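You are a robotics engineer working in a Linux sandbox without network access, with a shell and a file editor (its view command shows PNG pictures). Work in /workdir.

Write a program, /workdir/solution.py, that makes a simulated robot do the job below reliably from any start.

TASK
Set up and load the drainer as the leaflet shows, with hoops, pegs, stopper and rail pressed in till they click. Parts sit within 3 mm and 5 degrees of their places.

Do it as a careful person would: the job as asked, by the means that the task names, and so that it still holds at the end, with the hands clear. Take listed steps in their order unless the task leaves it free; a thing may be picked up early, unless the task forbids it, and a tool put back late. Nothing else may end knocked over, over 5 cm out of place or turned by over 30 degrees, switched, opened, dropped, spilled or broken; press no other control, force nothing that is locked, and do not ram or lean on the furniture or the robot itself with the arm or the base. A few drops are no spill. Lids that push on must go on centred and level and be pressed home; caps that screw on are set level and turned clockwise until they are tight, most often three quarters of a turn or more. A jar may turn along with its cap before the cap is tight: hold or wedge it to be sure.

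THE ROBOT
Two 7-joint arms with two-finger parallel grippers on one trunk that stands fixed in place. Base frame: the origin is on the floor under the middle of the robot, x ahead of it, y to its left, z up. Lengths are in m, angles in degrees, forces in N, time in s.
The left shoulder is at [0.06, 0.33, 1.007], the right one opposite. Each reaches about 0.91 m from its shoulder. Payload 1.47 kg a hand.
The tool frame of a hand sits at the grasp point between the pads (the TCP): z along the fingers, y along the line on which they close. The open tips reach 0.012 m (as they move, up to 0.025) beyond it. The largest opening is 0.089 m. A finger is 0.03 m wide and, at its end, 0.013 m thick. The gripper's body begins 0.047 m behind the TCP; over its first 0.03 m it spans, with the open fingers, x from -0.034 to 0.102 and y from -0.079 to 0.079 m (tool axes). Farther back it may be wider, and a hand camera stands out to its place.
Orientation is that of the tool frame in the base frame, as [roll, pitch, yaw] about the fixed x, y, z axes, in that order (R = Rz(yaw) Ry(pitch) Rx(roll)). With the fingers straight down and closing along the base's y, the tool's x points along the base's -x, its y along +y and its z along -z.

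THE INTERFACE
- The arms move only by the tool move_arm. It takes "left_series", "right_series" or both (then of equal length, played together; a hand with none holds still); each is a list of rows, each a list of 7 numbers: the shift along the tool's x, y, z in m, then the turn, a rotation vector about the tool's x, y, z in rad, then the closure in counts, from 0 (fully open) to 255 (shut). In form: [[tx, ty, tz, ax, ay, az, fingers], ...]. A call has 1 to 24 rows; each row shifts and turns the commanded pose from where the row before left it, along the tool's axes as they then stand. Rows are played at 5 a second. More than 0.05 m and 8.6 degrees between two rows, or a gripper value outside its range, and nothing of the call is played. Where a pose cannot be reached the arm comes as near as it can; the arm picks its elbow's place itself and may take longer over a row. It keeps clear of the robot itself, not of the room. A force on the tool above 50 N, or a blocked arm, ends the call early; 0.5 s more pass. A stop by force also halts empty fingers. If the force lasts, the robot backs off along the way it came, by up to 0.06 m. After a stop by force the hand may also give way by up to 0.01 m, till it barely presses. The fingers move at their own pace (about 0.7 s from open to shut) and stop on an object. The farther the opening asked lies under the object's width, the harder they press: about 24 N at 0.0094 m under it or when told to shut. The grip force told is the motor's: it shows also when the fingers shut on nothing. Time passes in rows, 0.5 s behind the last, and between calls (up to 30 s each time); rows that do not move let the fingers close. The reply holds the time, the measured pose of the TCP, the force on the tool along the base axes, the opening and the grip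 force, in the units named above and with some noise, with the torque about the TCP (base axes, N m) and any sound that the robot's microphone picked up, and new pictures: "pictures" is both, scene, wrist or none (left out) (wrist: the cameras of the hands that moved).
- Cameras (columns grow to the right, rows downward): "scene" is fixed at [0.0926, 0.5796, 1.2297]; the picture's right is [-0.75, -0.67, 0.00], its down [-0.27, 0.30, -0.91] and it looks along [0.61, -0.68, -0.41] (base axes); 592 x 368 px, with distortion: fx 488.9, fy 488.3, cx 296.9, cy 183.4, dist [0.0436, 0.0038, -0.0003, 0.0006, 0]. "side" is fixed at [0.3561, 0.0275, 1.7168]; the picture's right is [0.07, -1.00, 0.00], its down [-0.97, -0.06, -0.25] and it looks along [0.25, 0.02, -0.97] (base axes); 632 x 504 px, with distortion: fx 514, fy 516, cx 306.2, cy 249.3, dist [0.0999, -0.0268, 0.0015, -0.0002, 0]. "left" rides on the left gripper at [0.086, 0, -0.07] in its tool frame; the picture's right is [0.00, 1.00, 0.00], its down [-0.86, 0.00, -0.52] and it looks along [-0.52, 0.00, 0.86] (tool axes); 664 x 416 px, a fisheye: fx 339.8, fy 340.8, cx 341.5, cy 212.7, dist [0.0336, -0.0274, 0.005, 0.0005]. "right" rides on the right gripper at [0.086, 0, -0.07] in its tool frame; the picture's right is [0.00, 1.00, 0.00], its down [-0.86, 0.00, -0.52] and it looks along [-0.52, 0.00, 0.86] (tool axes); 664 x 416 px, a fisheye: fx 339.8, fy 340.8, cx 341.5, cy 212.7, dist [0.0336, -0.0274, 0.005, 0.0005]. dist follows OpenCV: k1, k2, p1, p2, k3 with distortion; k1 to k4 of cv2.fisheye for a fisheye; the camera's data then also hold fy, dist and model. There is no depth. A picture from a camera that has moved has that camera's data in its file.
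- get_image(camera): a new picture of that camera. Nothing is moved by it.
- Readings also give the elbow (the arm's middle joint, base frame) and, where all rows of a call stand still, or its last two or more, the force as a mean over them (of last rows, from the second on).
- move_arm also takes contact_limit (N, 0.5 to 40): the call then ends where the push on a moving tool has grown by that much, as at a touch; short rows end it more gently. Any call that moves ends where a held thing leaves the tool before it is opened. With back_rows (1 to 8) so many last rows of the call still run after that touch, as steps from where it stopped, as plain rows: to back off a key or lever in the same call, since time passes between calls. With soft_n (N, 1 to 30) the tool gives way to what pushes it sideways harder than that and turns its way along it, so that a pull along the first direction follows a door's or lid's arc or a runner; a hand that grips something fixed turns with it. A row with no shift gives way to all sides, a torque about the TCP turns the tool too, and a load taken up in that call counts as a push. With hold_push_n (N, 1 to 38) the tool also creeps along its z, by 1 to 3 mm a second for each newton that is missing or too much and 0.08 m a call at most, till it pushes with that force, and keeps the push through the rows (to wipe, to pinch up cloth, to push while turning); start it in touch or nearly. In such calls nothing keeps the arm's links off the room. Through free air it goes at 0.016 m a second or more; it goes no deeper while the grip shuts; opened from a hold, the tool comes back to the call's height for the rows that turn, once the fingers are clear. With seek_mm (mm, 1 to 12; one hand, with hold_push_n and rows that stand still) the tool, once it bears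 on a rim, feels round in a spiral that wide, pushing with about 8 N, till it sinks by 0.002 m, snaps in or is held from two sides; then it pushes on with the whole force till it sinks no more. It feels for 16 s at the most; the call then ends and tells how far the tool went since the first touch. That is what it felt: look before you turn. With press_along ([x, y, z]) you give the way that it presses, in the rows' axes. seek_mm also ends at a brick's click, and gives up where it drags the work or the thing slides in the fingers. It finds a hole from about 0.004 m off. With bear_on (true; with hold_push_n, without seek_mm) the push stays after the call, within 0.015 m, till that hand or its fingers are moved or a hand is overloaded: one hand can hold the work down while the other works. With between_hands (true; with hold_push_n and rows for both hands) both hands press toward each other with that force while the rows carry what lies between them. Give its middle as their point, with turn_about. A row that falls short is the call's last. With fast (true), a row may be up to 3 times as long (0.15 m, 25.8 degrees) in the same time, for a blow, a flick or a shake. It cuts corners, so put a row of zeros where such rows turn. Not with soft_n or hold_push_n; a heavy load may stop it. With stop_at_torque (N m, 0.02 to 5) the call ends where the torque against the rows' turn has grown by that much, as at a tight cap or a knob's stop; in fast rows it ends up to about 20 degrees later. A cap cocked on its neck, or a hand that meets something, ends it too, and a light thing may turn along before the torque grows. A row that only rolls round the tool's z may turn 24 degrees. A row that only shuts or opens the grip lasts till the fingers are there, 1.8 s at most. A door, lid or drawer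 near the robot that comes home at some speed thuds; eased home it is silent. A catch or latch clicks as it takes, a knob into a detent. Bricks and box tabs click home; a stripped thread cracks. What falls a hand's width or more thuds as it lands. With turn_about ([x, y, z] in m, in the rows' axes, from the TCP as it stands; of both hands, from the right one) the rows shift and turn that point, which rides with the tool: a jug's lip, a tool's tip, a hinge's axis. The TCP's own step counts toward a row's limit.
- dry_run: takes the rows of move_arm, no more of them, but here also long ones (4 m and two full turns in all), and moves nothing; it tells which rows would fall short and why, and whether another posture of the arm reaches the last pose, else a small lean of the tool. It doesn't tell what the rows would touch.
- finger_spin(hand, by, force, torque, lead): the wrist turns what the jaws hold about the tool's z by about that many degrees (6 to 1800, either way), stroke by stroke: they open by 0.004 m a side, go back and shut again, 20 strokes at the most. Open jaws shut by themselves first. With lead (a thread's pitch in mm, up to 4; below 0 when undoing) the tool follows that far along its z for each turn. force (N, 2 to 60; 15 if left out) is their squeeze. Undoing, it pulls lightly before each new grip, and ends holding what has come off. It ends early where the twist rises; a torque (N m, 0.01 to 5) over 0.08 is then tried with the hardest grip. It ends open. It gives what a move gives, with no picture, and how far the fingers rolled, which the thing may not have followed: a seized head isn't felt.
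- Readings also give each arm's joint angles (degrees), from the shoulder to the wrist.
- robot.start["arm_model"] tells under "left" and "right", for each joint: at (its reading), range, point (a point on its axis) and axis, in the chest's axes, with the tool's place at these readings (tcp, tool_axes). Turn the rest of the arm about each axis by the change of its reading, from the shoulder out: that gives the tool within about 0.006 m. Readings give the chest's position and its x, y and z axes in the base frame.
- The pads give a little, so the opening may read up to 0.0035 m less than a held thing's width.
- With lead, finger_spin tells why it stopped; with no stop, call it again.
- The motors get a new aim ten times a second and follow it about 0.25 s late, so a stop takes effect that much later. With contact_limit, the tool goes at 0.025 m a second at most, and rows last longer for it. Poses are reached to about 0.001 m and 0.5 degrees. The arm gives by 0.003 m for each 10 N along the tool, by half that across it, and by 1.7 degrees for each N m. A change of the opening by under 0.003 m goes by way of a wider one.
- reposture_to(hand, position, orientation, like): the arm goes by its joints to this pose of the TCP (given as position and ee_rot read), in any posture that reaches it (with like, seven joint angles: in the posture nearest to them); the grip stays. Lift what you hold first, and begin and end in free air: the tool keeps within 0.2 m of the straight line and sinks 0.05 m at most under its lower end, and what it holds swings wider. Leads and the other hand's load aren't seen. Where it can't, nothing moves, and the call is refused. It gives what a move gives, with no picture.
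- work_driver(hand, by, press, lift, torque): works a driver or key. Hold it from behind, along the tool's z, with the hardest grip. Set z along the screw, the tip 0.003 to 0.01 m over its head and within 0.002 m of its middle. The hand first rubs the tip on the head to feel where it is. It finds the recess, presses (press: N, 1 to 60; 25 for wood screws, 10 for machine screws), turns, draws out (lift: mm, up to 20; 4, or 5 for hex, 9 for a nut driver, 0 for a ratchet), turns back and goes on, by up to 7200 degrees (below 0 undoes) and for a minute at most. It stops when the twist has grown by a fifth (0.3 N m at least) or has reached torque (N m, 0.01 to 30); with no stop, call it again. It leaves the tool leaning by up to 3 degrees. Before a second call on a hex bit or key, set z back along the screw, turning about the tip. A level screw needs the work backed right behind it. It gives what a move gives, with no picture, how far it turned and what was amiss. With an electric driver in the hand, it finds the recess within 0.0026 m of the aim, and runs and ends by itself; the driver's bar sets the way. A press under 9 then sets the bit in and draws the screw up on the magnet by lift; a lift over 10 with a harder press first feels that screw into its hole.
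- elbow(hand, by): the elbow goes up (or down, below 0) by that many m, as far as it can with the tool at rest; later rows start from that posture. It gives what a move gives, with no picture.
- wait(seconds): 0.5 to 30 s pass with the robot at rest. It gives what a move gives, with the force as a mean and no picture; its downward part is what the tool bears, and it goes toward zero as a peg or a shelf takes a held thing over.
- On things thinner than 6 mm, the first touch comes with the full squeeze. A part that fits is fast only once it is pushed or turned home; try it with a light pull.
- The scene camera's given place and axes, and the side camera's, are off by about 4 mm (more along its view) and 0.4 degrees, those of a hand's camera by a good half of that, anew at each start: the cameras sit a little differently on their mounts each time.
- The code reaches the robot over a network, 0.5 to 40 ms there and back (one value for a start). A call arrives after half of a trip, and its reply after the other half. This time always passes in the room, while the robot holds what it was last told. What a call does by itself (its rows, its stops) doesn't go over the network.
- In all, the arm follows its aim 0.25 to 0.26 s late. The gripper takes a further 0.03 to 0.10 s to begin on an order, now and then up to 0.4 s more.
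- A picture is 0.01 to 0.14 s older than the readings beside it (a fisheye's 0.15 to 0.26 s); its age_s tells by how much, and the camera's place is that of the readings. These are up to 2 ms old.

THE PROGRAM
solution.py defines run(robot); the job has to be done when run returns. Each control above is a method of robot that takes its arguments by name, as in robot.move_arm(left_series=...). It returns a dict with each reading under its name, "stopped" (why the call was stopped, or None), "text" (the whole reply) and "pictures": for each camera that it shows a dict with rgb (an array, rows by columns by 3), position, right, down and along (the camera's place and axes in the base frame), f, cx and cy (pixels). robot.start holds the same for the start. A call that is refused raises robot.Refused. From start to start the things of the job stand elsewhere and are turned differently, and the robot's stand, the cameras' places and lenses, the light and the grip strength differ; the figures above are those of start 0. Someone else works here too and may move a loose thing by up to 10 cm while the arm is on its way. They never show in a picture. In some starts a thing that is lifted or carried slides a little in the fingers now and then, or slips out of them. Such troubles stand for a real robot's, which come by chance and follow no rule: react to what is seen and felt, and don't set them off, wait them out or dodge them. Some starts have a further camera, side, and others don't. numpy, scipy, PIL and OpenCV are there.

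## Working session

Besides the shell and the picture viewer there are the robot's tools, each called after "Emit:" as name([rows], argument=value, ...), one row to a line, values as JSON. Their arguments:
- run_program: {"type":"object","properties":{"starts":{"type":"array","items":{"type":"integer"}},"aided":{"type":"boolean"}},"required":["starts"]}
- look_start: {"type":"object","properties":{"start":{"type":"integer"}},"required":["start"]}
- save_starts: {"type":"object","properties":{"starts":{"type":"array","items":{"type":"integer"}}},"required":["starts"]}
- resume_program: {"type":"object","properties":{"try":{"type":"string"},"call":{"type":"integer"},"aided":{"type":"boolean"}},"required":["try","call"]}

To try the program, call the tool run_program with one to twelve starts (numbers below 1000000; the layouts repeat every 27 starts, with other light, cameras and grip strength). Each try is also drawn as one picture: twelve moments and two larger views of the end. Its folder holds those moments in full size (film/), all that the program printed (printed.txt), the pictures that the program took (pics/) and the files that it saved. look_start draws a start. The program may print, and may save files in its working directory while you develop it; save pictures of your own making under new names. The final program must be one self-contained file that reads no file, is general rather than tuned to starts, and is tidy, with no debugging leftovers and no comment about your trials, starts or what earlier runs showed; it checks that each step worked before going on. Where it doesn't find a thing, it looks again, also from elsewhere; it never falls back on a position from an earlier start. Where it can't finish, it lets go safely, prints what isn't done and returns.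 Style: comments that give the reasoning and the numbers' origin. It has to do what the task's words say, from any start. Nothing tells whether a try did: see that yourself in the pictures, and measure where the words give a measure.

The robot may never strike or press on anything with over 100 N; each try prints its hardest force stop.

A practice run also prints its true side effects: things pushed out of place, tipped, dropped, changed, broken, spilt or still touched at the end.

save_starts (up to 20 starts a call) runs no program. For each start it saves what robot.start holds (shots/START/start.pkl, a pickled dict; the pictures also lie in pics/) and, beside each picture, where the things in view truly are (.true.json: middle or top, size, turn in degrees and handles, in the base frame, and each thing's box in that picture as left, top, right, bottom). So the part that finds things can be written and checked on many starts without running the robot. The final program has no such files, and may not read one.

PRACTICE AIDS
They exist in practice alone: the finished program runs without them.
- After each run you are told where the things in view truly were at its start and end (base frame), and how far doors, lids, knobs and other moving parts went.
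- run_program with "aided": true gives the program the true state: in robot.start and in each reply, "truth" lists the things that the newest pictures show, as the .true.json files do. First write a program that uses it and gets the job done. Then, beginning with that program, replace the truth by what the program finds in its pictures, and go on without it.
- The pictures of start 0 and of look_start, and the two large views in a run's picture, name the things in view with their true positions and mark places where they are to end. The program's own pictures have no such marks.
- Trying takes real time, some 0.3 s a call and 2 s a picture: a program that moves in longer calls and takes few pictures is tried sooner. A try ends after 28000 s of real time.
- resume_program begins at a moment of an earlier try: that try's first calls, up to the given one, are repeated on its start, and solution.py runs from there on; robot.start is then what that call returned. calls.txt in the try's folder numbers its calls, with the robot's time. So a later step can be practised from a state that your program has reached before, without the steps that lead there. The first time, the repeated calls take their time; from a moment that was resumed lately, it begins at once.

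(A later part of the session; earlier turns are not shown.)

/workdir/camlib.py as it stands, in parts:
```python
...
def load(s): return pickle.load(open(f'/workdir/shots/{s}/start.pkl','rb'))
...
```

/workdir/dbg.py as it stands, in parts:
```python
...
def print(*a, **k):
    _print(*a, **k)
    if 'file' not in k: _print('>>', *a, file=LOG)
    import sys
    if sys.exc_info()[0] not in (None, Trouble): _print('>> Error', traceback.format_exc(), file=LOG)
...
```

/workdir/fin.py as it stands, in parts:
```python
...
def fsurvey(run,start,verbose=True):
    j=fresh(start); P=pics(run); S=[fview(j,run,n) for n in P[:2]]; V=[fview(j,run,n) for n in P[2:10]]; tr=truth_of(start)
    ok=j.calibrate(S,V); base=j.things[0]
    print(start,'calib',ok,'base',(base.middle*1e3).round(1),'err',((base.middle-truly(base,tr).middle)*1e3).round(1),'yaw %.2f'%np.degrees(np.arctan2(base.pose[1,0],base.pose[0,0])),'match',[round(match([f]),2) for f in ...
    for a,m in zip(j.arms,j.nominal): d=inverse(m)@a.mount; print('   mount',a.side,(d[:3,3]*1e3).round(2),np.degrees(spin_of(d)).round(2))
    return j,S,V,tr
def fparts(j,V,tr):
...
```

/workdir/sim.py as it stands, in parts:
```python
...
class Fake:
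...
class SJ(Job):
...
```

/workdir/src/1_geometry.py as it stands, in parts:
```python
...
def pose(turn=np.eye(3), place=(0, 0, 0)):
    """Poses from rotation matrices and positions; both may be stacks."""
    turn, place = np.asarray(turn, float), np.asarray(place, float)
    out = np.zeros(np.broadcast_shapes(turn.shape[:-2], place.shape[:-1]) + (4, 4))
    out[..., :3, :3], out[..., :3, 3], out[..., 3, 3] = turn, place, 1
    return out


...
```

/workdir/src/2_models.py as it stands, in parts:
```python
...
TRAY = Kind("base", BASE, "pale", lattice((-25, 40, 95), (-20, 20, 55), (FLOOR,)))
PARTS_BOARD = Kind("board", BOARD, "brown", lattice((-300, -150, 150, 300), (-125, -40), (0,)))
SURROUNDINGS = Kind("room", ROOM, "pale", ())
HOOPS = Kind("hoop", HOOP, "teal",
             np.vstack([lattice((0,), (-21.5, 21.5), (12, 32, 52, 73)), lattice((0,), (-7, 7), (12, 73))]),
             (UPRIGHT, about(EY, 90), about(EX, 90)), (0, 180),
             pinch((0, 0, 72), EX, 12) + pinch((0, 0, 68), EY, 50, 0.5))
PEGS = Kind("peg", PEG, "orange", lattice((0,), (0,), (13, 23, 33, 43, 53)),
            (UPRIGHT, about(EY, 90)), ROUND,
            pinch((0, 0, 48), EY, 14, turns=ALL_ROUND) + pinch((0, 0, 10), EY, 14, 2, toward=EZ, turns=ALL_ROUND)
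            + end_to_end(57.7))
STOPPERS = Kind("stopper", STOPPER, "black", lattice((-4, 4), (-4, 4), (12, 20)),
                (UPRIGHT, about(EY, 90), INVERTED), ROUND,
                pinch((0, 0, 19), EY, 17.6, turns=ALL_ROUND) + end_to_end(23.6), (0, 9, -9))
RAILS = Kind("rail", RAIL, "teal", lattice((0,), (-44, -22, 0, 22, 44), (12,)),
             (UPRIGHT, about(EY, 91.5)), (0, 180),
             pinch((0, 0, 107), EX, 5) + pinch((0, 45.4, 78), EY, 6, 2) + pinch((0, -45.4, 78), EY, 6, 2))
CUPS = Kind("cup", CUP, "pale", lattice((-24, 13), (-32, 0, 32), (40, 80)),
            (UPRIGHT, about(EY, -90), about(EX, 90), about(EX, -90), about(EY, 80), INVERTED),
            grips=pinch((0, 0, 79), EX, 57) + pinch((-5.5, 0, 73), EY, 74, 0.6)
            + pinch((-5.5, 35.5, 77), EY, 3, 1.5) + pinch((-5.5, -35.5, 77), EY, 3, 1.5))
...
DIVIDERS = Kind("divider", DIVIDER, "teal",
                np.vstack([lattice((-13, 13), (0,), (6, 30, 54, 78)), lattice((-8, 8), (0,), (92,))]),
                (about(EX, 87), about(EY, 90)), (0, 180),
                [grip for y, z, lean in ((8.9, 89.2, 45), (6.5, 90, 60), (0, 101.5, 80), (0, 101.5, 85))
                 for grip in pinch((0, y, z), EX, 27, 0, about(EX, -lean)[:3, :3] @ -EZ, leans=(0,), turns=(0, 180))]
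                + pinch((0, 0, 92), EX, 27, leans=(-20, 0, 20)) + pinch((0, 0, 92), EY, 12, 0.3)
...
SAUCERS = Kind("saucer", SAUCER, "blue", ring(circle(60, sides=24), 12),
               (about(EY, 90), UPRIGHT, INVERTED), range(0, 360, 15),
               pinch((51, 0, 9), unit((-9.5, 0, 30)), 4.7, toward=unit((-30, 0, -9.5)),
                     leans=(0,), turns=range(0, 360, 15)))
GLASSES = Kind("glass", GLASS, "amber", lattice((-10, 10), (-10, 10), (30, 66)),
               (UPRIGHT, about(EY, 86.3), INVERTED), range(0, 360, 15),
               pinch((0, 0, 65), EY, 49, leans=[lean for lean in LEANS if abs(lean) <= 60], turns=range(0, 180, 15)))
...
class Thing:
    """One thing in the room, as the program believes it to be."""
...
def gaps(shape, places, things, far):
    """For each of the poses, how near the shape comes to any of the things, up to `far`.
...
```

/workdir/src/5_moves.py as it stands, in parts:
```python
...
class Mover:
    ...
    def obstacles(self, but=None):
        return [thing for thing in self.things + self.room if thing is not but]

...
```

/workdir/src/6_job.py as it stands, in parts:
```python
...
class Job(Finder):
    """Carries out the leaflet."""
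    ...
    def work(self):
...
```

Emit:
run_program(starts=[210,211,212,213,214,215,216,217,218,219])

```text
start 210: the program ran to its end; ended at 927 s after 470 calls; force stops 0; side effects: none; picture: runs/062_start210/film.png
truly, at the start (base frame, m): drainer base middle [0.701, -0.005, 0.767], turned -90.0 degrees; hooked cutlery cup middle [0.615, -0.298, 0.796], turned -70.0 degrees; cup divider middle [0.614, -0.195, 0.756], turned -172.0 degrees; saucer middle [0.716, 0.191, 0.813], turned -90.0 degrees; saucer middle [0.716, 0.256, 0.813], turned -90.0 degrees; amber tea glass middle [0.571, 0.185, 0.788], turned -90.0 degrees; amber tea glass middle [0.571, 0.275, 0.788], turned -90.0 degrees; saucer hoop middle [0.561, 0.105, 0.791], turned -90.0 degrees; saucer hoop middle [0.561, 0.06, 0.791], turned -90.0 degrees; saucer hoop middle [0.561, 0.015, 0.791], turned -90.0 degrees; orange peg middle [0.561, -0.035, 0.781], turned -90.0 degrees; orange peg middle [0.561, -0.08, 0.781], turned -90.0 degrees; black drain stopper middle [0.525, -0.093, 0.764], turned -109.0 degrees; steel rail middle [0.711, -0.19, 0.812], turned -90.0 degrees; brown parts board middle [0.656, -0.005, 0.778], turned -90.0 degrees
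truly, at the end (base frame, m): drainer base middle [0.701, -0.006, 0.767], turned -90.0 degrees; hooked cutlery cup middle [0.714, -0.102, 0.831], turned -90.0 degrees; cup divider middle [0.714, -0.094, 0.841], turned 90.0 degrees; saucer middle [0.701, 0.091, 0.833], turned -15.0 degrees; saucer middle [0.701, 0.061, 0.833], turned -10.0 degrees; amber tea glass middle [0.738, -0.013, 0.796], turned -106.0 degrees; amber tea glass middle [0.668, -0.013, 0.796], turned -105.0 degrees; saucer hoop middle [0.701, 0.044, 0.799], turned -90.0 degrees; saucer hoop middle [0.701, 0.074, 0.799], turned -90.0 degrees; saucer hoop middle [0.701, 0.104, 0.799], turned -90.0 degrees; orange peg middle [0.666, -0.014, 0.789], turned -90.0 degrees; orange peg middle [0.736, -0.014, 0.789], turned -60.0 degrees; black drain stopper middle [0.649, -0.08, 0.772], turned -110.0 degrees; steel rail middle [0.716, -0.123, 0.82], turned -90.0 degrees; red checked tea towel middle [0.69, 0.488, 0.759]; yellow dish cloth middle [0.746, -0.464, 0.762]
saucer: the saucer has unclicked a part
glass: the glass does not sit in its place
The drainer is set up and loaded.

start 211: the program ran to its end; ended at 910 s after 440 calls; force stops 0; side effects: none; picture: runs/062_start211/film.png
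truly, at the start (base frame, m): drainer base middle [0.701, -0.005, 0.767], turned -90.0 degrees; hooked cutlery cup middle [0.685, -0.281, 0.796], turned 163.0 degrees; cup divider middle [0.542, -0.179, 0.756], turned -146.0 degrees; saucer middle [0.716, 0.191, 0.813], turned -90.0 degrees; saucer middle [0.716, 0.256, 0.813], turned -90.0 degrees; amber tea glass middle [0.571, 0.185, 0.788], turned -90.0 degrees; amber tea glass middle [0.571, 0.275, 0.788], turned -90.0 degrees; saucer hoop middle [0.561, 0.105, 0.791], turned -90.0 degrees; saucer hoop middle [0.561, 0.06, 0.791], turned -90.0 degrees; saucer hoop middle [0.561, 0.015, 0.791], turned -90.0 degrees; orange peg middle [0.561, -0.035, 0.781], turned -90.0 degrees; orange peg middle [0.561, -0.08, 0.781], turned -90.0 degrees; black drain stopper middle [0.621, -0.251, 0.764], turned 178.0 degrees; steel rail middle [0.711, -0.19, 0.812], turned -90.0 degrees; brown parts board middle [0.656, -0.005, 0.778], turned -90.0 degrees; yellow dish cloth middle [0.746, -0.464, 0.762]
truly, at the end (base frame, m): drainer base middle [0.7, -0.005, 0.767], turned -90.0 degrees; hooked cutlery cup middle [0.715, -0.101, 0.831], turned -90.0 degrees; cup divider middle [0.715, -0.095, 0.841], turned 91.0 degrees; saucer middle [0.699, 0.092, 0.833], turned -11.0 degrees; saucer middle [0.699, 0.062, 0.833], turned -10.0 degrees; amber tea glass middle [0.736, -0.013, 0.796], turned -120.0 degrees; amber tea glass middle [0.665, -0.014, 0.796], turned -119.0 degrees; saucer hoop middle [0.7, 0.045, 0.799], turned -89.0 degrees; saucer hoop middle [0.699, 0.075, 0.799], turned -90.0 degrees; saucer hoop middle [0.699, 0.105, 0.799], turned -88.0 degrees; orange peg middle [0.665, -0.013, 0.789], turned -89.0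 degrees; orange peg middle [0.735, -0.013, 0.789], turned -59.0 degrees; black drain stopper middle [0.648, -0.08, 0.772], turned -150.0 degrees; steel rail middle [0.716, -0.122, 0.82], turned -90.0 degrees; red checked tea towel middle [0.69, 0.488, 0.759]; yellow dish cloth middle [0.746, -0.464, 0.762]
hoop: the hoop has not clicked
cup: a part has come unclicked
The drainer is set up and loaded.

start 212: the program ran to its end; ended at 352 s after 141 calls; force stops 0; side effects: none; picture: runs/062_start212/film.png
truly, at the start (base frame, m): drainer base middle [0.701, -0.105, 0.767], turned -90.0 degrees; hooked cutlery cup middle [0.692, -0.38, 0.796], turned 137.0 degrees; cup divider middle [0.558, -0.418, 0.756], turned 102.0 degrees; saucer middle [0.716, 0.091, 0.813], turned -90.0 degrees; saucer middle [0.716, 0.156, 0.813], turned -90.0 degrees; amber tea glass middle [0.571, 0.085, 0.788], turned -90.0 degrees; amber tea glass middle [0.571, 0.175, 0.788], turned -90.0 degrees; saucer hoop middle [0.561, 0.005, 0.791], turned -90.0 degrees; saucer hoop middle [0.561, -0.04, 0.791], turned -90.0 degrees; saucer hoop middle [0.561, -0.085, 0.791], turned -90.0 degrees; orange peg middle [0.561, -0.135, 0.781], turned -90.0 degrees; orange peg middle [0.561, -0.18, 0.781], turned -90.0 degrees; black drain stopper middle [0.808, -0.341, 0.752], turned -45.0 degrees; steel rail middle [0.711, -0.29, 0.812], turned -90.0 degrees
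truly, at the end (base frame, m): drainer base middle [0.701, -0.105, 0.767], turned -90.0 degrees; hooked cutlery cup middle [0.692, -0.38, 0.796], turned 137.0 degrees; cup divider middle [0.558, -0.418, 0.756], turned 102.0 degrees; saucer middle [0.716, 0.091, 0.813], turned -90.0 degrees; saucer middle [0.716, 0.156, 0.813], turned -90.0 degrees; amber tea glass middle [0.571, 0.085, 0.788], turned -90.0 degrees; amber tea glass middle [0.571, 0.175, 0.788], turned -90.0 degrees; saucer hoop middle [0.701, -0.025, 0.799], turned -90.0 degrees; saucer hoop middle [0.701, -0.055, 0.799], turned -90.0 degrees; saucer hoop middle [0.701, 0.005, 0.799], turned -90.0 degrees; orange peg middle [0.736, -0.113, 0.789], turned -122.0 degrees; orange peg middle [0.666, -0.113, 0.789], turned -87.0 degrees; black drain stopper middle [0.808, -0.341, 0.752], turned -45.0 degrees; steel rail middle [0.711, -0.29, 0.812], turned -90.0 degrees; red checked tea towel middle [0.69, 0.388, 0.759]
stopper: the right arm does not get where it is sent
stopper: the right arm does not get where it is sent
stopper: the right arm does not get where it is sent
stopper: the right arm does not get where it is sent
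stopper: the right arm does not get where it is sent
stopper: the right arm does not get where it is sent
stopper: the right arm does not get where it is sent
stopper: the right arm does not get where it is sent
stopper: the right arm does not get where it is sent
stopper: the right arm does not get where it is sent
Not done: stopper, rail, cup, divider, saucer, saucer, glass, glass

start 213: the program ran to its end; ended at 759 s after 383 calls; force stops 0; side effects: none; picture: runs/062_start213/film.png
truly, at the start (base frame, m): drainer base middle [0.701, -0.005, 0.767], turned -90.0 degrees; hooked cutlery cup middle [0.71, -0.289, 0.796], turned -63.0 degrees; cup divider middle [0.621, -0.288, 0.756], turned 60.0 degrees; saucer middle [0.716, 0.191, 0.813], turned -90.0 degrees; saucer middle [0.716, 0.256, 0.813], turned -90.0 degrees; amber tea glass middle [0.571, 0.185, 0.788], turned -90.0 degrees; amber tea glass middle [0.571, 0.275, 0.788], turned -90.0 degrees; saucer hoop middle [0.561, 0.105, 0.791], turned -90.0 degrees; saucer hoop middle [0.561, 0.06, 0.791], turned -90.0 degrees; saucer hoop middle [0.561, 0.015, 0.791], turned -90.0 degrees; orange peg middle [0.561, -0.035, 0.781], turned -90.0 degrees; orange peg middle [0.561, -0.08, 0.781], turned -90.0 degrees; black drain stopper middle [0.613, -0.202, 0.764], turned 63.0 degrees; steel rail middle [0.711, -0.19, 0.812], turned -90.0 degrees; brown parts board middle [0.656, -0.005, 0.778], turned -90.0 degrees
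truly, at the end (base frame, m): drainer base middle [0.701, -0.005, 0.767], turned -90.0 degrees; hooked cutlery cup middle [0.717, -0.101, 0.831], turned -90.0 degrees; cup divider middle [0.717, -0.096, 0.841], turned 90.0 degrees; saucer middle [0.701, 0.091, 0.833], turned -10.0 degrees; saucer middle [0.701, 0.062, 0.833], turned -13.0 degrees; amber tea glass middle [0.737, -0.013, 0.796], turned -120.0 degrees; amber tea glass middle [0.667, -0.014, 0.796], turned -120.0 degrees; saucer hoop middle [0.701, 0.045, 0.799], turned -90.0 degrees; saucer hoop middle [0.701, 0.075, 0.799], turned -90.0 degrees; saucer hoop middle [0.701, 0.105, 0.799], turned -90.0 degrees; orange peg middle [0.666, -0.013, 0.789], turned -89.0 degrees; orange peg middle [0.736, -0.013, 0.789], turned -60.0 degrees; black drain stopper middle [0.649, -0.08, 0.772], turned 93.0 degrees; steel rail middle [0.716, -0.122, 0.82], turned -90.0 degrees; red checked tea towel middle [0.69, 0.488, 0.759]; yellow dish cloth middle [0.746, -0.464, 0.762]
glass: the glass does not sit in its place
The drainer is set up and loaded.

start 214: the program ran to its end; ended at 858 s after 398 calls; force stops 0; side effects: none; picture: runs/062_start214/film.png
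truly, at the start (base frame, m): drainer base middle [0.701, -0.005, 0.767], turned -90.0 degrees; hooked cutlery cup middle [0.746, -0.27, 0.796], turned 22.0 degrees; cup divider middle [0.57, -0.193, 0.756], turned 108.0 degrees; saucer middle [0.716, 0.191, 0.813], turned -90.0 degrees; saucer middle [0.716, 0.256, 0.813], turned -90.0 degrees; amber tea glass middle [0.571, 0.185, 0.788], turned -90.0 degrees; amber tea glass middle [0.571, 0.275, 0.788], turned -90.0 degrees; saucer hoop middle [0.561, 0.105, 0.791], turned -90.0 degrees; saucer hoop middle [0.561, 0.06, 0.791], turned -90.0 degrees; saucer hoop middle [0.561, 0.015, 0.791], turned -90.0 degrees; orange peg middle [0.561, -0.035, 0.781], turned -90.0 degrees; orange peg middle [0.561, -0.08, 0.781], turned -90.0 degrees; black drain stopper middle [0.64, -0.279, 0.764], turned -112.0 degrees; steel rail middle [0.711, -0.19, 0.812], turned -90.0 degrees; red checked tea towel middle [0.69, 0.488, 0.759]; brown parts board middle [0.656, -0.005, 0.778], turned -90.0 degrees
truly, at the end (base frame, m): drainer base middle [0.701, -0.005, 0.767], turned -90.0 degrees; hooked cutlery cup middle [0.717, -0.101, 0.831], turned -90.0 degrees; cup divider middle [0.717, -0.096, 0.841], turned 90.0 degrees; saucer middle [0.701, 0.092, 0.833], turned -8.0 degrees; saucer middle [0.701, 0.062, 0.833], turned -8.0 degrees; amber tea glass middle [0.737, -0.012, 0.796], turned -106.0 degrees; amber tea glass middle [0.667, -0.012, 0.796], turned -104.0 degrees; saucer hoop middle [0.701, 0.045, 0.799], turned -90.0 degrees; saucer hoop middle [0.701, 0.075, 0.799], turned -90.0 degrees; saucer hoop middle [0.701, 0.105, 0.799], turned -90.0 degrees; orange peg middle [0.666, -0.013, 0.789], turned -89.0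 degrees; orange peg middle [0.736, -0.013, 0.789], turned -60.0 degrees; black drain stopper middle [0.649, -0.08, 0.772], turned -81.0 degrees; steel rail middle [0.716, -0.122, 0.82], turned -90.0 degrees; red checked tea towel middle [0.69, 0.488, 0.759]; yellow dish cloth middle [0.746, -0.464, 0.762]
cup: the cup has left the right hand
The drainer is set up and loaded.

start 215: the program ran to its end; ended at 721 s after 359 calls; force stops 0; side effects: none; picture: runs/062_start215/film.png
truly, at the start (base frame, m): drainer base middle [0.701, -0.005, 0.767], turned -90.0 degrees; hooked cutlery cup middle [0.667, -0.292, 0.796], turned -127.0 degrees; cup divider middle [0.548, -0.273, 0.756], turned 16.0 degrees; saucer middle [0.716, 0.191, 0.813], turned -90.0 degrees; saucer middle [0.716, 0.256, 0.813], turned -90.0 degrees; amber tea glass middle [0.571, 0.185, 0.788], turned -90.0 degrees; amber tea glass middle [0.571, 0.275, 0.788], turned -90.0 degrees; saucer hoop middle [0.561, 0.105, 0.791], turned -90.0 degrees; saucer hoop middle [0.561, 0.06, 0.791], turned -90.0 degrees; saucer hoop middle [0.561, 0.015, 0.791], turned -90.0 degrees; orange peg middle [0.561, -0.035, 0.781], turned -90.0 degrees; orange peg middle [0.561, -0.08, 0.781], turned -90.0 degrees; black drain stopper middle [0.526, -0.209, 0.764], turned 28.0 degrees; steel rail middle [0.711, -0.19, 0.812], turned -90.0 degrees; brown parts board middle [0.656, -0.005, 0.778], turned -90.0 degrees
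truly, at the end (base frame, m): drainer base middle [0.699, -0.005, 0.767], turned -90.0 degrees; hooked cutlery cup middle [0.715, -0.101, 0.831], turned -90.0 degrees; cup divider middle [0.715, -0.095, 0.841], turned 90.0 degrees; saucer middle [0.699, 0.091, 0.833], turned -9.0 degrees; saucer middle [0.699, 0.061, 0.833], turned -10.0 degrees; amber tea glass middle [0.736, -0.012, 0.796], turned -104.0 degrees; amber tea glass middle [0.665, -0.013, 0.796], turned -104.0 degrees; saucer hoop middle [0.699, 0.045, 0.799], turned -90.0 degrees; saucer hoop middle [0.699, 0.075, 0.799], turned -89.0 degrees; saucer hoop middle [0.699, 0.105, 0.799], turned -89.0 degrees; orange peg middle [0.664, -0.013, 0.789], turned -90.0 degrees; orange peg middle [0.734, -0.013, 0.789], turned -60.0 degrees; black drain stopper middle [0.648, -0.081, 0.772], turned 29.0 degrees; steel rail middle [0.715, -0.122, 0.82], turned -90.0 degrees; red checked tea towel middle [0.69, 0.488, 0.759]; yellow dish cloth middle [0.746, -0.464, 0.762]
The drainer is set up and loaded.

start 216: the program ran to its end; ended at 731 s after 358 calls; force stops 0; side effects: none; picture: runs/062_start216/film.png
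truly, at the start (base frame, m): drainer base middle [0.701, -0.005, 0.767], turned -90.0 degrees; hooked cutlery cup middle [0.711, -0.283, 0.796], turned 17.0 degrees; cup divider middle [0.593, -0.141, 0.756], turned 25.0 degrees; saucer middle [0.716, 0.191, 0.813], turned -90.0 degrees; saucer middle [0.716, 0.256, 0.813], turned -90.0 degrees; amber tea glass middle [0.571, 0.185, 0.788], turned -90.0 degrees; amber tea glass middle [0.571, 0.275, 0.788], turned -90.0 degrees; saucer hoop middle [0.561, 0.105, 0.791], turned -90.0 degrees; saucer hoop middle [0.561, 0.06, 0.791], turned -90.0 degrees; saucer hoop middle [0.561, 0.015, 0.791], turned -90.0 degrees; orange peg middle [0.561, -0.035, 0.781], turned -90.0 degrees; orange peg middle [0.561, -0.08, 0.781], turned -90.0 degrees; black drain stopper middle [0.607, -0.322, 0.764], turned 60.0 degrees; steel rail middle [0.711, -0.19, 0.812], turned -90.0 degrees; brown parts board middle [0.656, -0.005, 0.778], turned -90.0 degrees
truly, at the end (base frame, m): drainer base middle [0.7, -0.005, 0.767], turned -90.0 degrees; hooked cutlery cup middle [0.715, -0.101, 0.831], turned -90.0 degrees; cup divider middle [0.715, -0.094, 0.841], turned 90.0 degrees; saucer middle [0.7, 0.092, 0.833], turned -12.0 degrees; saucer middle [0.7, 0.061, 0.833], turned -10.0 degrees; amber tea glass middle [0.735, -0.013, 0.796], turned -121.0 degrees; amber tea glass middle [0.667, -0.014, 0.796], turned -119.0 degrees; saucer hoop middle [0.7, 0.045, 0.799], turned -90.0 degrees; saucer hoop middle [0.7, 0.075, 0.799], turned -90.0 degrees; saucer hoop middle [0.7, 0.105, 0.799], turned -89.0 degrees; orange peg middle [0.665, -0.013, 0.789], turned -89.0 degrees; orange peg middle [0.735, -0.013, 0.789], turned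 -60.0 degrees; black drain stopper middle [0.648, -0.08, 0.772], turned 90.0 degrees; steel rail middle [0.716, -0.122, 0.82], turned -90.0 degrees; red checked tea towel middle [0.69, 0.488, 0.759]; yellow dish cloth middle [0.746, -0.464, 0.762]
The drainer is set up and loaded.

start 217: the program ran to its end; ended at 782 s after 381 calls; force stops 0; side effects: none; picture: runs/062_start217/film.png
truly, at the start (base frame, m): drainer base middle [0.701, -0.105, 0.767], turned -90.0 degrees; hooked cutlery cup middle [0.745, -0.389, 0.796], turned 143.0 degrees; cup divider middle [0.566, -0.303, 0.756], turned 86.0 degrees; saucer middle [0.716, 0.091, 0.813], turned -90.0 degrees; saucer middle [0.716, 0.156, 0.813], turned -90.0 degrees; amber tea glass middle [0.571, 0.085, 0.788], turned -90.0 degrees; amber tea glass middle [0.571, 0.175, 0.788], turned -90.0 degrees; saucer hoop middle [0.561, 0.005, 0.791], turned -90.0 degrees; saucer hoop middle [0.561, -0.04, 0.791], turned -90.0 degrees; saucer hoop middle [0.561, -0.085, 0.791], turned -90.0 degrees; orange peg middle [0.561, -0.135, 0.781], turned -90.0 degrees; orange peg middle [0.561, -0.18, 0.781], turned -90.0 degrees; black drain stopper middle [0.615, -0.371, 0.764], turned 114.0 degrees; steel rail middle [0.711, -0.29, 0.812], turned -90.0 degrees; brown parts board middle [0.656, -0.105, 0.778], turned -90.0 degrees; red checked tea towel middle [0.69, 0.388, 0.759]
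truly, at the end (base frame, m): drainer base middle [0.701, -0.105, 0.767], turned -90.0 degrees; hooked cutlery cup middle [0.716, -0.201, 0.831], turned -90.0 degrees; cup divider middle [0.716, -0.194, 0.841], turned 90.0 degrees; saucer middle [0.701, -0.008, 0.833], turned -172.0 degrees; saucer middle [0.701, -0.038, 0.833], turned -176.0 degrees; amber tea glass middle [0.665, -0.112, 0.796], turned -105.0 degrees; amber tea glass middle [0.736, -0.113, 0.796], turned -105.0 degrees; saucer hoop middle [0.701, -0.025, 0.799], turned -90.0 degrees; saucer hoop middle [0.701, -0.055, 0.799], turned -90.0 degrees; saucer hoop middle [0.701, 0.005, 0.799], turned -90.0 degrees; orange peg middle [0.736, -0.113, 0.789], turned -120.0 degrees; orange peg middle [0.666, -0.113, 0.789], turned -90.0 degrees; black drain stopper middle [0.649, -0.18, 0.772], turned 144.0 degrees; steel rail middle [0.716, -0.222, 0.82], turned -90.0 degrees; red checked tea towel middle [0.69, 0.388, 0.759]
cup: the hand did not close well on the cup
The drainer is set up and loaded.

start 218: the program ran to its end; ended at 1169 s after 563 calls; force stops 0; side effects: none; picture: runs/062_start218/film.png
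truly, at the start (base frame, m): drainer base middle [0.701, 0.045, 0.767], turned -90.0 degrees; hooked cutlery cup middle [0.686, -0.226, 0.796], turned 32.0 degrees; cup divider middle [0.597, -0.166, 0.756], turned -177.0 degrees; saucer middle [0.716, 0.241, 0.813], turned -90.0 degrees; saucer middle [0.716, 0.306, 0.813], turned -89.0 degrees; amber tea glass middle [0.571, 0.235, 0.788], turned -90.0 degrees; amber tea glass middle [0.571, 0.325, 0.788], turned -90.0 degrees; saucer hoop middle [0.561, 0.155, 0.791], turned -90.0 degrees; saucer hoop middle [0.561, 0.11, 0.791], turned -90.0 degrees; saucer hoop middle [0.561, 0.065, 0.791], turned -90.0 degrees; orange peg middle [0.561, 0.015, 0.781], turned -90.0 degrees; orange peg middle [0.561, -0.03, 0.781], turned -90.0 degrees; black drain stopper middle [0.635, 0.203, 0.764], turned -173.0 degrees; steel rail middle [0.711, -0.14, 0.812], turned -90.0 degrees; red checked tea towel middle [0.69, 0.538, 0.759]
truly, at the end (base frame, m): drainer base middle [0.701, 0.045, 0.767], turned -90.0 degrees; hooked cutlery cup middle [0.716, -0.051, 0.831], turned -90.0 degrees; cup divider middle [0.717, -0.046, 0.841], turned 90.0 degrees; saucer middle [0.701, 0.142, 0.833], turned -86.0 degrees; saucer middle [0.701, 0.111, 0.833], turned -1.0 degrees; amber tea glass middle [0.736, 0.035, 0.796], turned -60.0 degrees; amber tea glass middle [0.666, 0.035, 0.796], turned -103.0 degrees; saucer hoop middle [0.701, 0.095, 0.799], turned -90.0 degrees; saucer hoop middle [0.701, 0.125, 0.799], turned -90.0 degrees; saucer hoop middle [0.701, 0.155, 0.799], turned -90.0 degrees; orange peg middle [0.666, 0.037, 0.789], turned -90.0 degrees; orange peg middle [0.736, 0.037, 0.789], turned -58.0 degrees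; black drain stopper middle [0.649, -0.03, 0.772], turned 158.0 degrees; steel rail middle [0.716, -0.072, 0.82], turned -90.0 degrees; red checked tea towel middle [0.69, 0.538, 0.759]; yellow dish cloth middle [0.746, -0.414, 0.762]
divider: the divider has unclicked a part
divider: the divider has unclicked a part
divider: the divider has unclicked a part
divider: the divider has left the left hand
glass: the glass has left the left hand
The drainer is set up and loaded.

start 219: the program ran to its end; ended at 944 s after 479 calls; force stops 0; side effects: none; picture: runs/062_start219/film.png
truly, at the start (base frame, m): drainer base middle [0.701, 0.045, 0.767], turned -90.0 degrees; hooked cutlery cup middle [0.75, -0.234, 0.796], turned 151.0 degrees; cup divider middle [0.646, -0.191, 0.756], turned 21.0 degrees; saucer middle [0.716, 0.241, 0.813], turned -90.0 degrees; saucer middle [0.716, 0.306, 0.813], turned -90.0 degrees; amber tea glass middle [0.571, 0.235, 0.788], turned -90.0 degrees; amber tea glass middle [0.571, 0.325, 0.788], turned -90.0 degrees; saucer hoop middle [0.561, 0.155, 0.791], turned -90.0 degrees; saucer hoop middle [0.561, 0.11, 0.791], turned -90.0 degrees; saucer hoop middle [0.561, 0.065, 0.791], turned -90.0 degrees; orange peg middle [0.561, 0.015, 0.781], turned -90.0 degrees; orange peg middle [0.561, -0.03, 0.781], turned -90.0 degrees; black drain stopper middle [0.604, -0.193, 0.764], turned 18.0 degrees; steel rail middle [0.711, -0.14, 0.812], turned -90.0 degrees; brown parts board middle [0.656, 0.045, 0.778], turned -90.0 degrees
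truly, at the end (base frame, m): drainer base middle [0.701, 0.045, 0.767], turned -90.0 degrees; hooked cutlery cup middle [0.715, -0.051, 0.831], turned -90.0 degrees; cup divider middle [0.715, -0.044, 0.841], turned 90.0 degrees; saucer middle [0.701, 0.141, 0.833], turned -82.0 degrees; saucer middle [0.702, 0.111, 0.833], turned -10.0 degrees; amber tea glass middle [0.736, 0.036, 0.796], turned -90.0 degrees; amber tea glass middle [0.667, 0.036, 0.796], turned -121.0 degrees; saucer hoop middle [0.701, 0.095, 0.799], turned -90.0 degrees; saucer hoop middle [0.701, 0.125, 0.799], turned -90.0 degrees; saucer hoop middle [0.701, 0.155, 0.799], turned -90.0 degrees; orange peg middle [0.666, 0.037, 0.789], turned -90.0 degrees; orange peg middle [0.736, 0.037, 0.789], turned -58.0 degrees; black drain stopper middle [0.649, -0.03, 0.772], turned 48.0 degrees; steel rail middle [0.716, -0.072, 0.82], turned -90.0 degrees; red checked tea towel middle [0.69, 0.538, 0.759]; yellow dish cloth middle [0.746, -0.414, 0.762]
cup: the cup has unclicked a part
cup: the cup has unclicked a part
The drainer is set up and loaded.
```

Emit:
save_starts(starts=[210,211,212,213,214,215,216,217,218,219])

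```text
shots/210: start.pkl, pics/000_scene.true.json, pics/000_right.true.json, pics/000_left.true.json, pics/000_side.true.json
shots/211: start.pkl, pics/000_scene.true.json, pics/000_right.true.json, pics/000_left.true.json, pics/000_side.true.json
shots/212: start.pkl, pics/000_scene.true.json, pics/000_right.true.json, pics/000_left.true.json, pics/000_side.true.json
shots/213: start.pkl, pics/000_scene.true.json, pics/000_right.true.json, pics/000_left.true.json, pics/000_side.true.json
shots/214: start.pkl, pics/000_scene.true.json, pics/000_right.true.json, pics/000_left.true.json, pics/000_side.true.json
shots/215: start.pkl, pics/000_scene.true.json, pics/000_right.true.json, pics/000_left.true.json, pics/000_side.true.json
shots/216: start.pkl, pics/000_scene.true.json, pics/000_right.true.json, pics/000_left.true.json, pics/000_side.true.json
shots/217: start.pkl, pics/000_scene.true.json, pics/000_right.true.json, pics/000_left.true.json, pics/000_side.true.json
shots/218: start.pkl, pics/000_scene.true.json, pics/000_right.true.json, pics/000_left.true.json, pics/000_side.true.json
shots/219: start.pkl, pics/000_scene.true.json, pics/000_right.true.json, pics/000_left.true.json, pics/000_side.true.json
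```

```bash
cd /workdir; ls runs/062_start212; tail -12 runs/062_start212/calls.txt | cut -c1-400; cat sim.py
```

```text
calls.txt
film
film.png
pics
printed.txt
solution.py
130 286.9 s move_arm
131 287.7 s move_arm
132 288.4 s move_arm
133 289.2 s move_arm
134 291.8 s move_arm
135 309.7 s move_arm
136 311.3 s move_arm
137 312.5 s move_arm
138 314.0 s move_arm
139 314.8 s move_arm
140 348.9 s move_arm
141 352.4 s move_arm
"""Kinematic stand-in for the robot: checks that plans exist and how long they take."""
from dev import *
import json
np.set_printoptions(precision=2,suppress=True,linewidth=200)
def layout(s):
    T=[]
    for f in glob.glob(f'/workdir/shots/{s}/pics/*.true.json'):
        d=json.load(open(f)); T+=d if isinstance(d,list) else d['things']
    S=true_things(T)
    if not any(t.kind is PARTS_BOARD for t in S):
        y=[t for t in S if t.kind is RAILS][0].c[1]+0.185; b=Thing(PARTS_BOARD,at(0.656,y,0.752)@about(EZ,-90)); S.append(b)
    b=[t for t in S if t.kind is PARTS_BOARD][0]; b.pose=at(*b.pose[:2,3],0.752)@about(EZ,-90)
    if s==11:
        d=[t for t in S if t.kind is DIVIDERS][0]; T=about(EZ,int(os.environ.get('H',0)))@about(EY,90); d.pose=shifted(T,d.c-apply(T,d.shape.middle))
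    return S
class Fake:
    class Refused(Exception): pass
    def __init__(s,n):
        s.start=pickle.load(open(f'/workdir/shots/{n}/start.pkl','rb')); s.k={h:Arm(s,h,lambda r:0) for h in('left','right')}; s.t=0; s.rep=0; s.job=None; s.worst=1
        for a in s.k.values(): a.pose=a.forward(a.joints)[0]
    def reply(s,stop=None,text=''):
        r=dict(stopped=stop,text=text,pictures=s.start['pictures'])
        for h,a in s.k.items():
            r[h+'_position']=a.pose[:3,3]; r[h+'_ee_rot']=Rotation.from_matrix(a.pose[:3,:3]).as_euler('xyz',degrees=True); r[h+'_joint angles']=np.degrees(a.joints); r[h+'_gripper_width']=a.width
        return r
    def move_arm(s,pictures=None,contact_limit=None,**kw):
        text=''; stop=None
        for h,a in s.k.items():
            rows=kw.get(h+'_series')
            if rows is None: continue
            assert len(rows)<=24
            for r in rows:
                assert np.linalg.norm(r[:3])<=0.05 and np.degrees(np.linalg.norm(r[3:6]))<=8.6,r
                if contact_limit==13: text='heard: snap'; break
                if contact_limit in(2.5,2) and s.left(h)<0.0005: stop='touch'; break
                a.pose=a.pose@pose(spin(r[3:6]),r[:3]); a.joints,ok=a.solve(a.pose,a.joints,5); s.t+=0.2
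                if not ok or (a.joints<a.limits[:,0]).any() or (a.joints>a.limits[:,1]).any(): print('   !! short',h,np.degrees(a.joints).round(),a.pose[:3,3],a.pose[:3,2],[f.name for f in __import__('traceback').extract_stack()][3:-2])
                s.z=getattr(s,'z',0)+r[2]
                A=s.job.arms[h=='right']
                if A.load: A.load.pose=a.pose@A.hold
                d=a.distance_to(s.k['left' if h=='right' else 'right'],a.joints)
                if d<-0.02 and d<s.worst: print('   !! near',h,round(d,3),a.pose[:3,3],s.k['left' if h=='right' else 'right'].pose[:3,3],[f.name for f in __import__('traceback').extract_stack()][3:-2],s.job.next_step().kind.name)
                s.worst=min(s.worst,d)
            a.width=s.w if r[6]==255 else 0.0888-0.000349*r[6]
        s.t+=0.5
        return s.reply(stop,text)
    def left(s,h): A=s.job.arms[h=="right"]; return s.job.height_left(A,s.job.cur) if "lay_down" not in [f.name for f in __import__("traceback").extract_stack()] else apply(A.load.pose,A.load.shape.corners)[:,2].min()-0.752
    def reposture_to(s,hand,position,orientation,like):
        a=s.k[hand]; a.pose=pose(Rotation.from_euler('xyz',orientation,degrees=True).as_matrix(),position); a.joints,ok=a.solve(a.pose,np.radians(like),20); s.t+=5; s.rep+=1
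        if not ok or np.isinf(a.strain(a.joints)): print('   !! reposture',np.degrees(a.joints),ok)
        return s.reply()
class SJ(Job):
    def calibrate(s,a,b):
        s.things=layout(s.n); s.board=s.all_of(PARTS_BOARD)[0]; s.room=[Thing(SURROUNDINGS,s.board.pose)]; return True
    def candidates(s,*a): return []
    def confirm(s,*a): return True
    def audit(s,*a): pass
    def aim(s,arm,step,aside): s.cur=step; s.told(arm); return Job.aim(s,arm,step,aside)
    def fetch(s,thing,grip):
        s.robot.w=grip.width; Job.fetch(s,thing,grip); a=grip.arm
        s.note='%s %s cost %.1f w%.0f+%.0f tool z%s x%s q%s'%(thing.kind.name,a.side,grip.cost,grip.width*1e3,grip.spare*1e3,a.pose[:3,2],a.pose[:3,0],np.degrees(a.joints).round().astype(int))
    def find_in_hand(s,*a): return True
    def told(s,arm):
        lookers=s.arms; o=s.other(arm); ray=(o.pose@o.mount)[:3,3]-arm.load.middle
        if V: print('  ',s.note,'-> z',arm.pose[:3,2],'x',arm.pose[:3,0],np.degrees(arm.joints).round().astype(int),'obs',len(lookers),ray,'%.2f'%abs(unit(ray)@arm.pose[:3,1]),'t%.0f'%s.robot.t,'rep',s.robot.rep)
        s.costs.append(s.note.split()[0][:3]+s.note.split()[1][0].upper()+s.note.split()[3]+('' if len(lookers)==2 else '!'))
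    def check(s,step,views): step.part.pose=s.holder_of(step).pose@step.place
if __name__=='__main__':
    V="v" in sys.argv; sys.argv=[a for a in sys.argv if a!="v"]
    for n in map(int,sys.argv[1:]):
        t0=time.time(); r=Fake(n); j=SJ(r); r.job=j; j.n=n; j.costs=[]
        try: j.work(); j.unload(); j.let_down(); j.clear_hands()
        except Trouble as e: print('TROUBLE',e)
        print(n,'done',sum(bool(s.part) for s in j.steps),'t %.0f rep %d cpu %.0f arms %.3f'%(r.t,r.rep,time.time()-t0,r.worst),*j.costs,flush=True)
```

View /workdir/runs/062_start212/film.png

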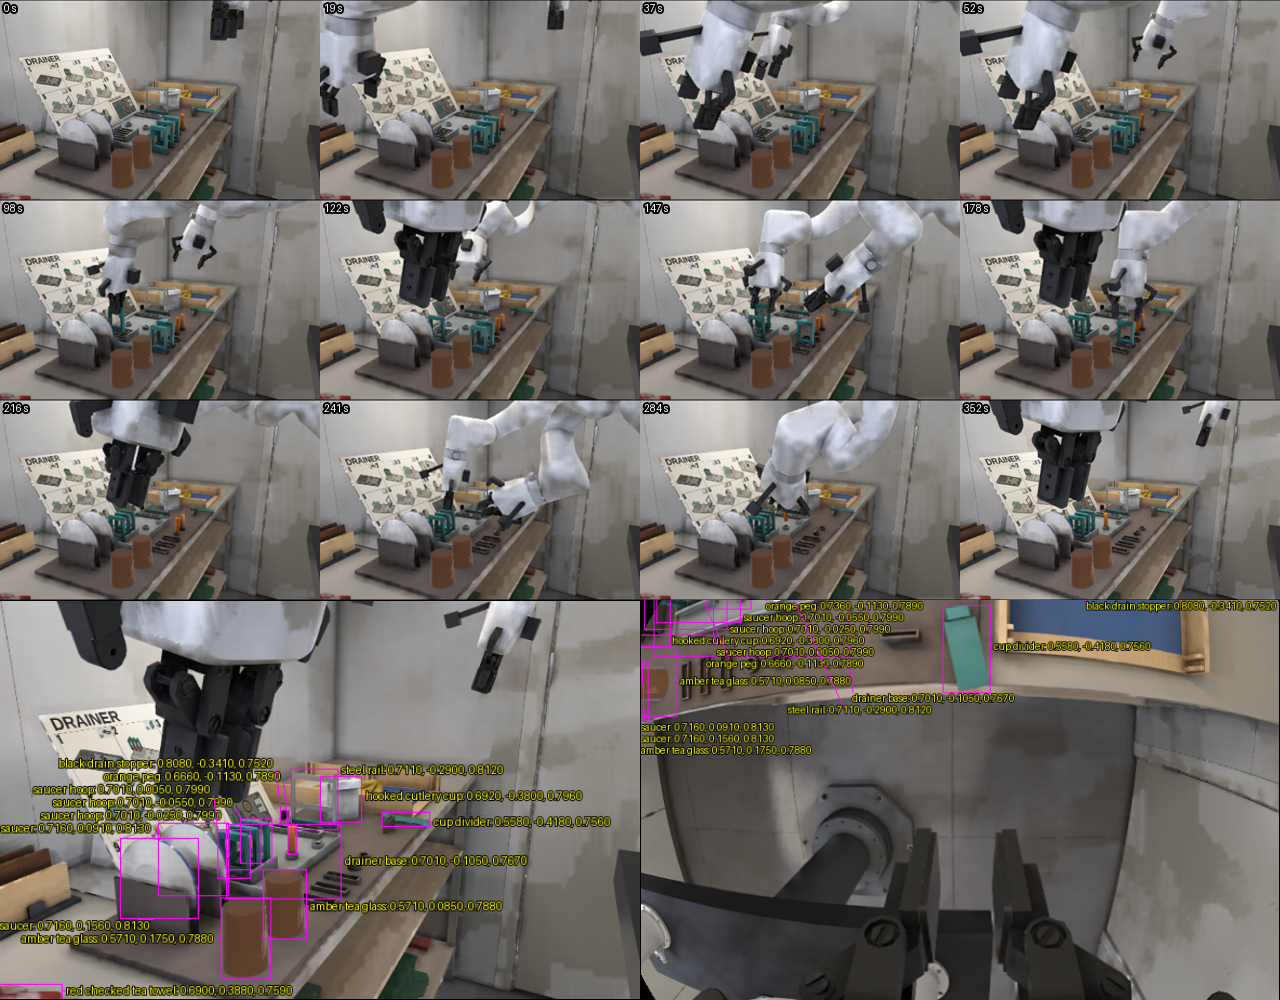

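```bash
cd /workdir; export OMP_NUM_THREADS=1 OPENBLAS_NUM_THREADS=1; cat > t94.py <<'E'
import fin, sim, pickle, sys
from sim import *
import io, contextlib
run,n=sys.argv[1],int(sys.argv[2])
f='/tmp/est%d.pkl'%n
if not os.path.exists(f):
    j,S,V,tr=fin.fsurvey('%s_start%d'%(run,n),n); fin.fparts(j,V,tr)
    pickle.dump([(t.kind.name,t.pose) for t in j.things],open(f,'wb'))
KINDS = {k.name: k for k in (TRAY, PARTS_BOARD, SURROUNDINGS, HOOPS, PEGS, STOPPERS, RAILS, CUPS, DIVIDERS, SAUCERS, GLASSES)}
sim.layout=lambda s:[Thing(KINDS[k],p) for k,p in pickle.load(open(f,'rb'))]
sim.V=True
r=Fake(n); j=SJ(r); r.job=j; j.n=n; j.costs=[]; j.steps=j.steps[:6]
old=Job.travel
def travel(s,arm,goal,posture):
    try: old(s,arm,goal,posture)
    except Trouble:
        print('goal',goal[:3,3],goal[:3,2],goal[:3,0],np.degrees(posture).round(),'from',arm.pose[:3,3],np.degrees(arm.joints).round())
        print(' hand gap',gaps(arm.shape,goal[None],s.obstacles(),0.03),'width',arm.width)
        pickle.dump((goal,posture),open('/tmp/goal.pkl','wb')); raise
Job.travel=travel
j.work()
E
timeout 280 python3 t94.py 062 212 2>&1 | cut -c1-260 | tail -50
```

```text
   mount left [-0.85  2.35 -4.95] [-0.14  0.22  0.22]
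   mount right [1.63 2.62 0.1 ] [-0.5   0.06  0.12]
    saucer [718.   91.6 814.4] err [2.  0.6 1.4] [0.51 0.51 0.46 0.  ]
    saucer [718.3 156.3 813.9] err [2.3 0.3 0.9] [0.51 0.51 0.46 0.  ]
    glass [572.6  86.1 788.6] err [1.6 1.1 0.6] [0.65 0.6  0.   0.  ]
    glass [572.8 175.6 789.9] err [1.8 0.6 1.9] [0.65 0.6  0.   0.  ]
    rail [ 711.5 -289.1  811.8] err [ 0.5  0.9 -0.2] [0.57 0.   0.   0.  ]
    hoop [562.6   6.4 791.8] err [1.6 1.4 0.8] [0.73 0.68 0.63 0.59]
    hoop [562.7 -38.7 792. ] err [1.7 1.3 1. ] [0.73 0.68 0.63 0.59]
    hoop [562.8 -83.8 792.2] err [1.8 1.2 1.2] [0.73 0.68 0.63 0.59]
    cup [ 692.  -379.4  795.3] err [ 0.   0.6 -0.7] [0.69 0.5 ]
    peg [ 562.4 -134.2  781.3] err [1.4 0.8 0.3] [0.71 0.68 0.  ]
    peg [ 562.1 -179.2  781.6] err [1.1 0.8 0.6] [0.71 0.68 0.  ]
    divider [ 558.2 -416.4  757.1] err [0.2 1.6 1.1] [0.82]
    stopper [ 808.2 -340.4  752. ] err [ 0.2  0.6 -0. ] [0.62 0.   0.  ]
   hoop left cost 0.2 w12+12 tool z[ 0.35 -0.01 -0.94] x[ 0.94 -0.    0.35] q[ 39  32   4  98 -26  37  61] -> z [ 0.34 -0.   -0.94] x [ 0.94 -0.    0.34] [ 26  42   4  78 -18  43  40] obs 2 [ 0.   -0.28  0.1 ] 0.94 t71 rep 3
   hoop right cost 1.0 w50+12 tool z[ 0.01  0.34 -0.94] x[0.01 0.94 0.34] q[  9  29  22 106  11  37 -70] -> z [ 0.    0.34 -0.94] x [0.   0.94 0.34] [  9  51  19  64   5  60 -72] obs 2 [-0.3   0.    0.05] 0.98 t111 rep 3
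   hoop right cost 0.8 w50+12 tool z[ 0.02  0.17 -0.98] x[0.01 0.98 0.17] q[ 12  26  17 106   1  43 -63] -> z [ 0.    0.17 -0.98] x [0.   0.98 0.17] [ 12  51  15  60  -2  66 -68] obs 2 [-0.29  0.    0.05] 0.98 t150 rep 3
   peg right cost 0.3 w14+12 tool z[ 0.1   0.14 -0.99] x[0.49 0.86 0.17] q[  9  19  11 120   4  33 -44] -> z [ 0.15  0.09 -0.98] x [0.85 0.49 0.17] [ 16  48   2  69   1  53 -13] obs 2 [-0.26  0.15  0.05] 0.85 t189 rep 3
   peg right cost 0.1 w14+12 tool z[ 0.15  0.08 -0.99] x[0.85 0.5  0.17] q[ 14  16   3 125   2  29 -16] -> z [ 0.15  0.09 -0.98] x [0.85 0.49 0.17] [ 17  33   3  93   0  43 -11] obs 2 [-0.07  0.27  0.1 ] 0.91 t226 rep 3
goal [ 0.8  -0.35  0.85] [ 0.17  0.3  -0.94] [0.47 0.81 0.34] [ -8.  62.   4.  46.  17.  66. -73.] from [ 0.66 -0.12  0.89] [ 17.  29.   3.  92.   0.  48. -11.]
 hand gap [0.02] width 0.020745
stopper: the right arm does not get where it is sent
goal [ 0.8  -0.35  0.85] [ 0.17  0.3  -0.94] [0.47 0.81 0.34] [ -8.  62.   4.  46.  17.  66. -73.] from [ 0.66 -0.12  0.89] [ 17.  29.   3.  92.   0.  48. -11.]
 hand gap [0.02] width 0.020745
stopper: the right arm does not get where it is sent
goal [ 0.8  -0.35  0.85] [ 0.17  0.3  -0.94] [0.47 0.81 0.34] [ -8.  62.   4.  46.  17.  66. -73.] from [ 0.66 -0.12  0.89] [ 17.  29.   3.  92.   0.  48. -11.]
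 hand gap [0.02] width 0.020745
stopper: the right arm does not get where it is sent
goal [ 0.8  -0.35  0.85] [ 0.17  0.3  -0.94] [0.47 0.81 0.34] [ -8.  62.   4.  46.  17.  66. -73.] from [ 0.66 -0.12  0.89] [ 17.  29.   3.  92.   0.  48. -11.]
 hand gap [0.02] width 0.020745
stopper: the right arm does not get where it is sent
goal [ 0.8  -0.35  0.85] [ 0.17  0.3  -0.94] [-0.47 -0.81 -0.34] [ -7.  62.   2.  45.  18.  66. 107.] from [ 0.66 -0.12  0.89] [ 17.  29.   3.  92.   0.  48. -11.]
 hand gap [0.02] width 0.020745
stopper: the right arm does not get where it is sent
goal [ 0.8  -0.35  0.85] [ 0.17  0.3  -0.94] [-0.47 -0.81 -0.34] [ -7.  62.   2.  45.  18.  66. 107.] from [ 0.66 -0.12  0.89] [ 17.  29.   3.  92.   0.  48. -11.]
 hand gap [0.02] width 0.020745
stopper: the right arm does not get where it is sent
goal [ 0.8  -0.35  0.85] [ 0.17  0.3  -0.94] [0.47 0.81 0.34] [ -8.  62.   4.  46.  17.  66. -73.] from [ 0.66 -0.12  0.89] [ 17.  29.   3.  92.   0.  48. -11.]
 hand gap [0.02] width 0.020745
stopper: the right arm does not get where it is sent
goal [ 0.8  -0.35  0.85] [ 0.17  0.3  -0.94] [-0.47 -0.81 -0.34] [ -7.  62.   2.  45.  18.  66. 107.] from [ 0.66 -0.12  0.89] [ 17.  29.   3.  92.   0.  48. -11.]
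 hand gap [0.02] width 0.020745
stopper: the right arm does not get where it is sent
goal [ 0.8  -0.35  0.85] [ 0.17  0.3  -0.94] [0.47 0.81 0.34] [ -8.  62.   4.  46.  17.  66. -73.] from [ 0.66 -0.12  0.89] [ 17.  29.   3.  92.   0.  48. -11.]
 hand gap [0.02] width 0.020745
stopper: the right arm does not get where it is sent
goal [ 0.8  -0.35  0.85] [ 0.17  0.3  -0.94] [0.47 0.81 0.34] [ -8.  62.   4.  46.  17.  66. -73.] from [ 0.66 -0.12  0.89] [ 17.  29.   3.  92.   0.  48. -11.]
 hand gap [0.02] width 0.020745
stopper: the right arm does not get where it is sent
```

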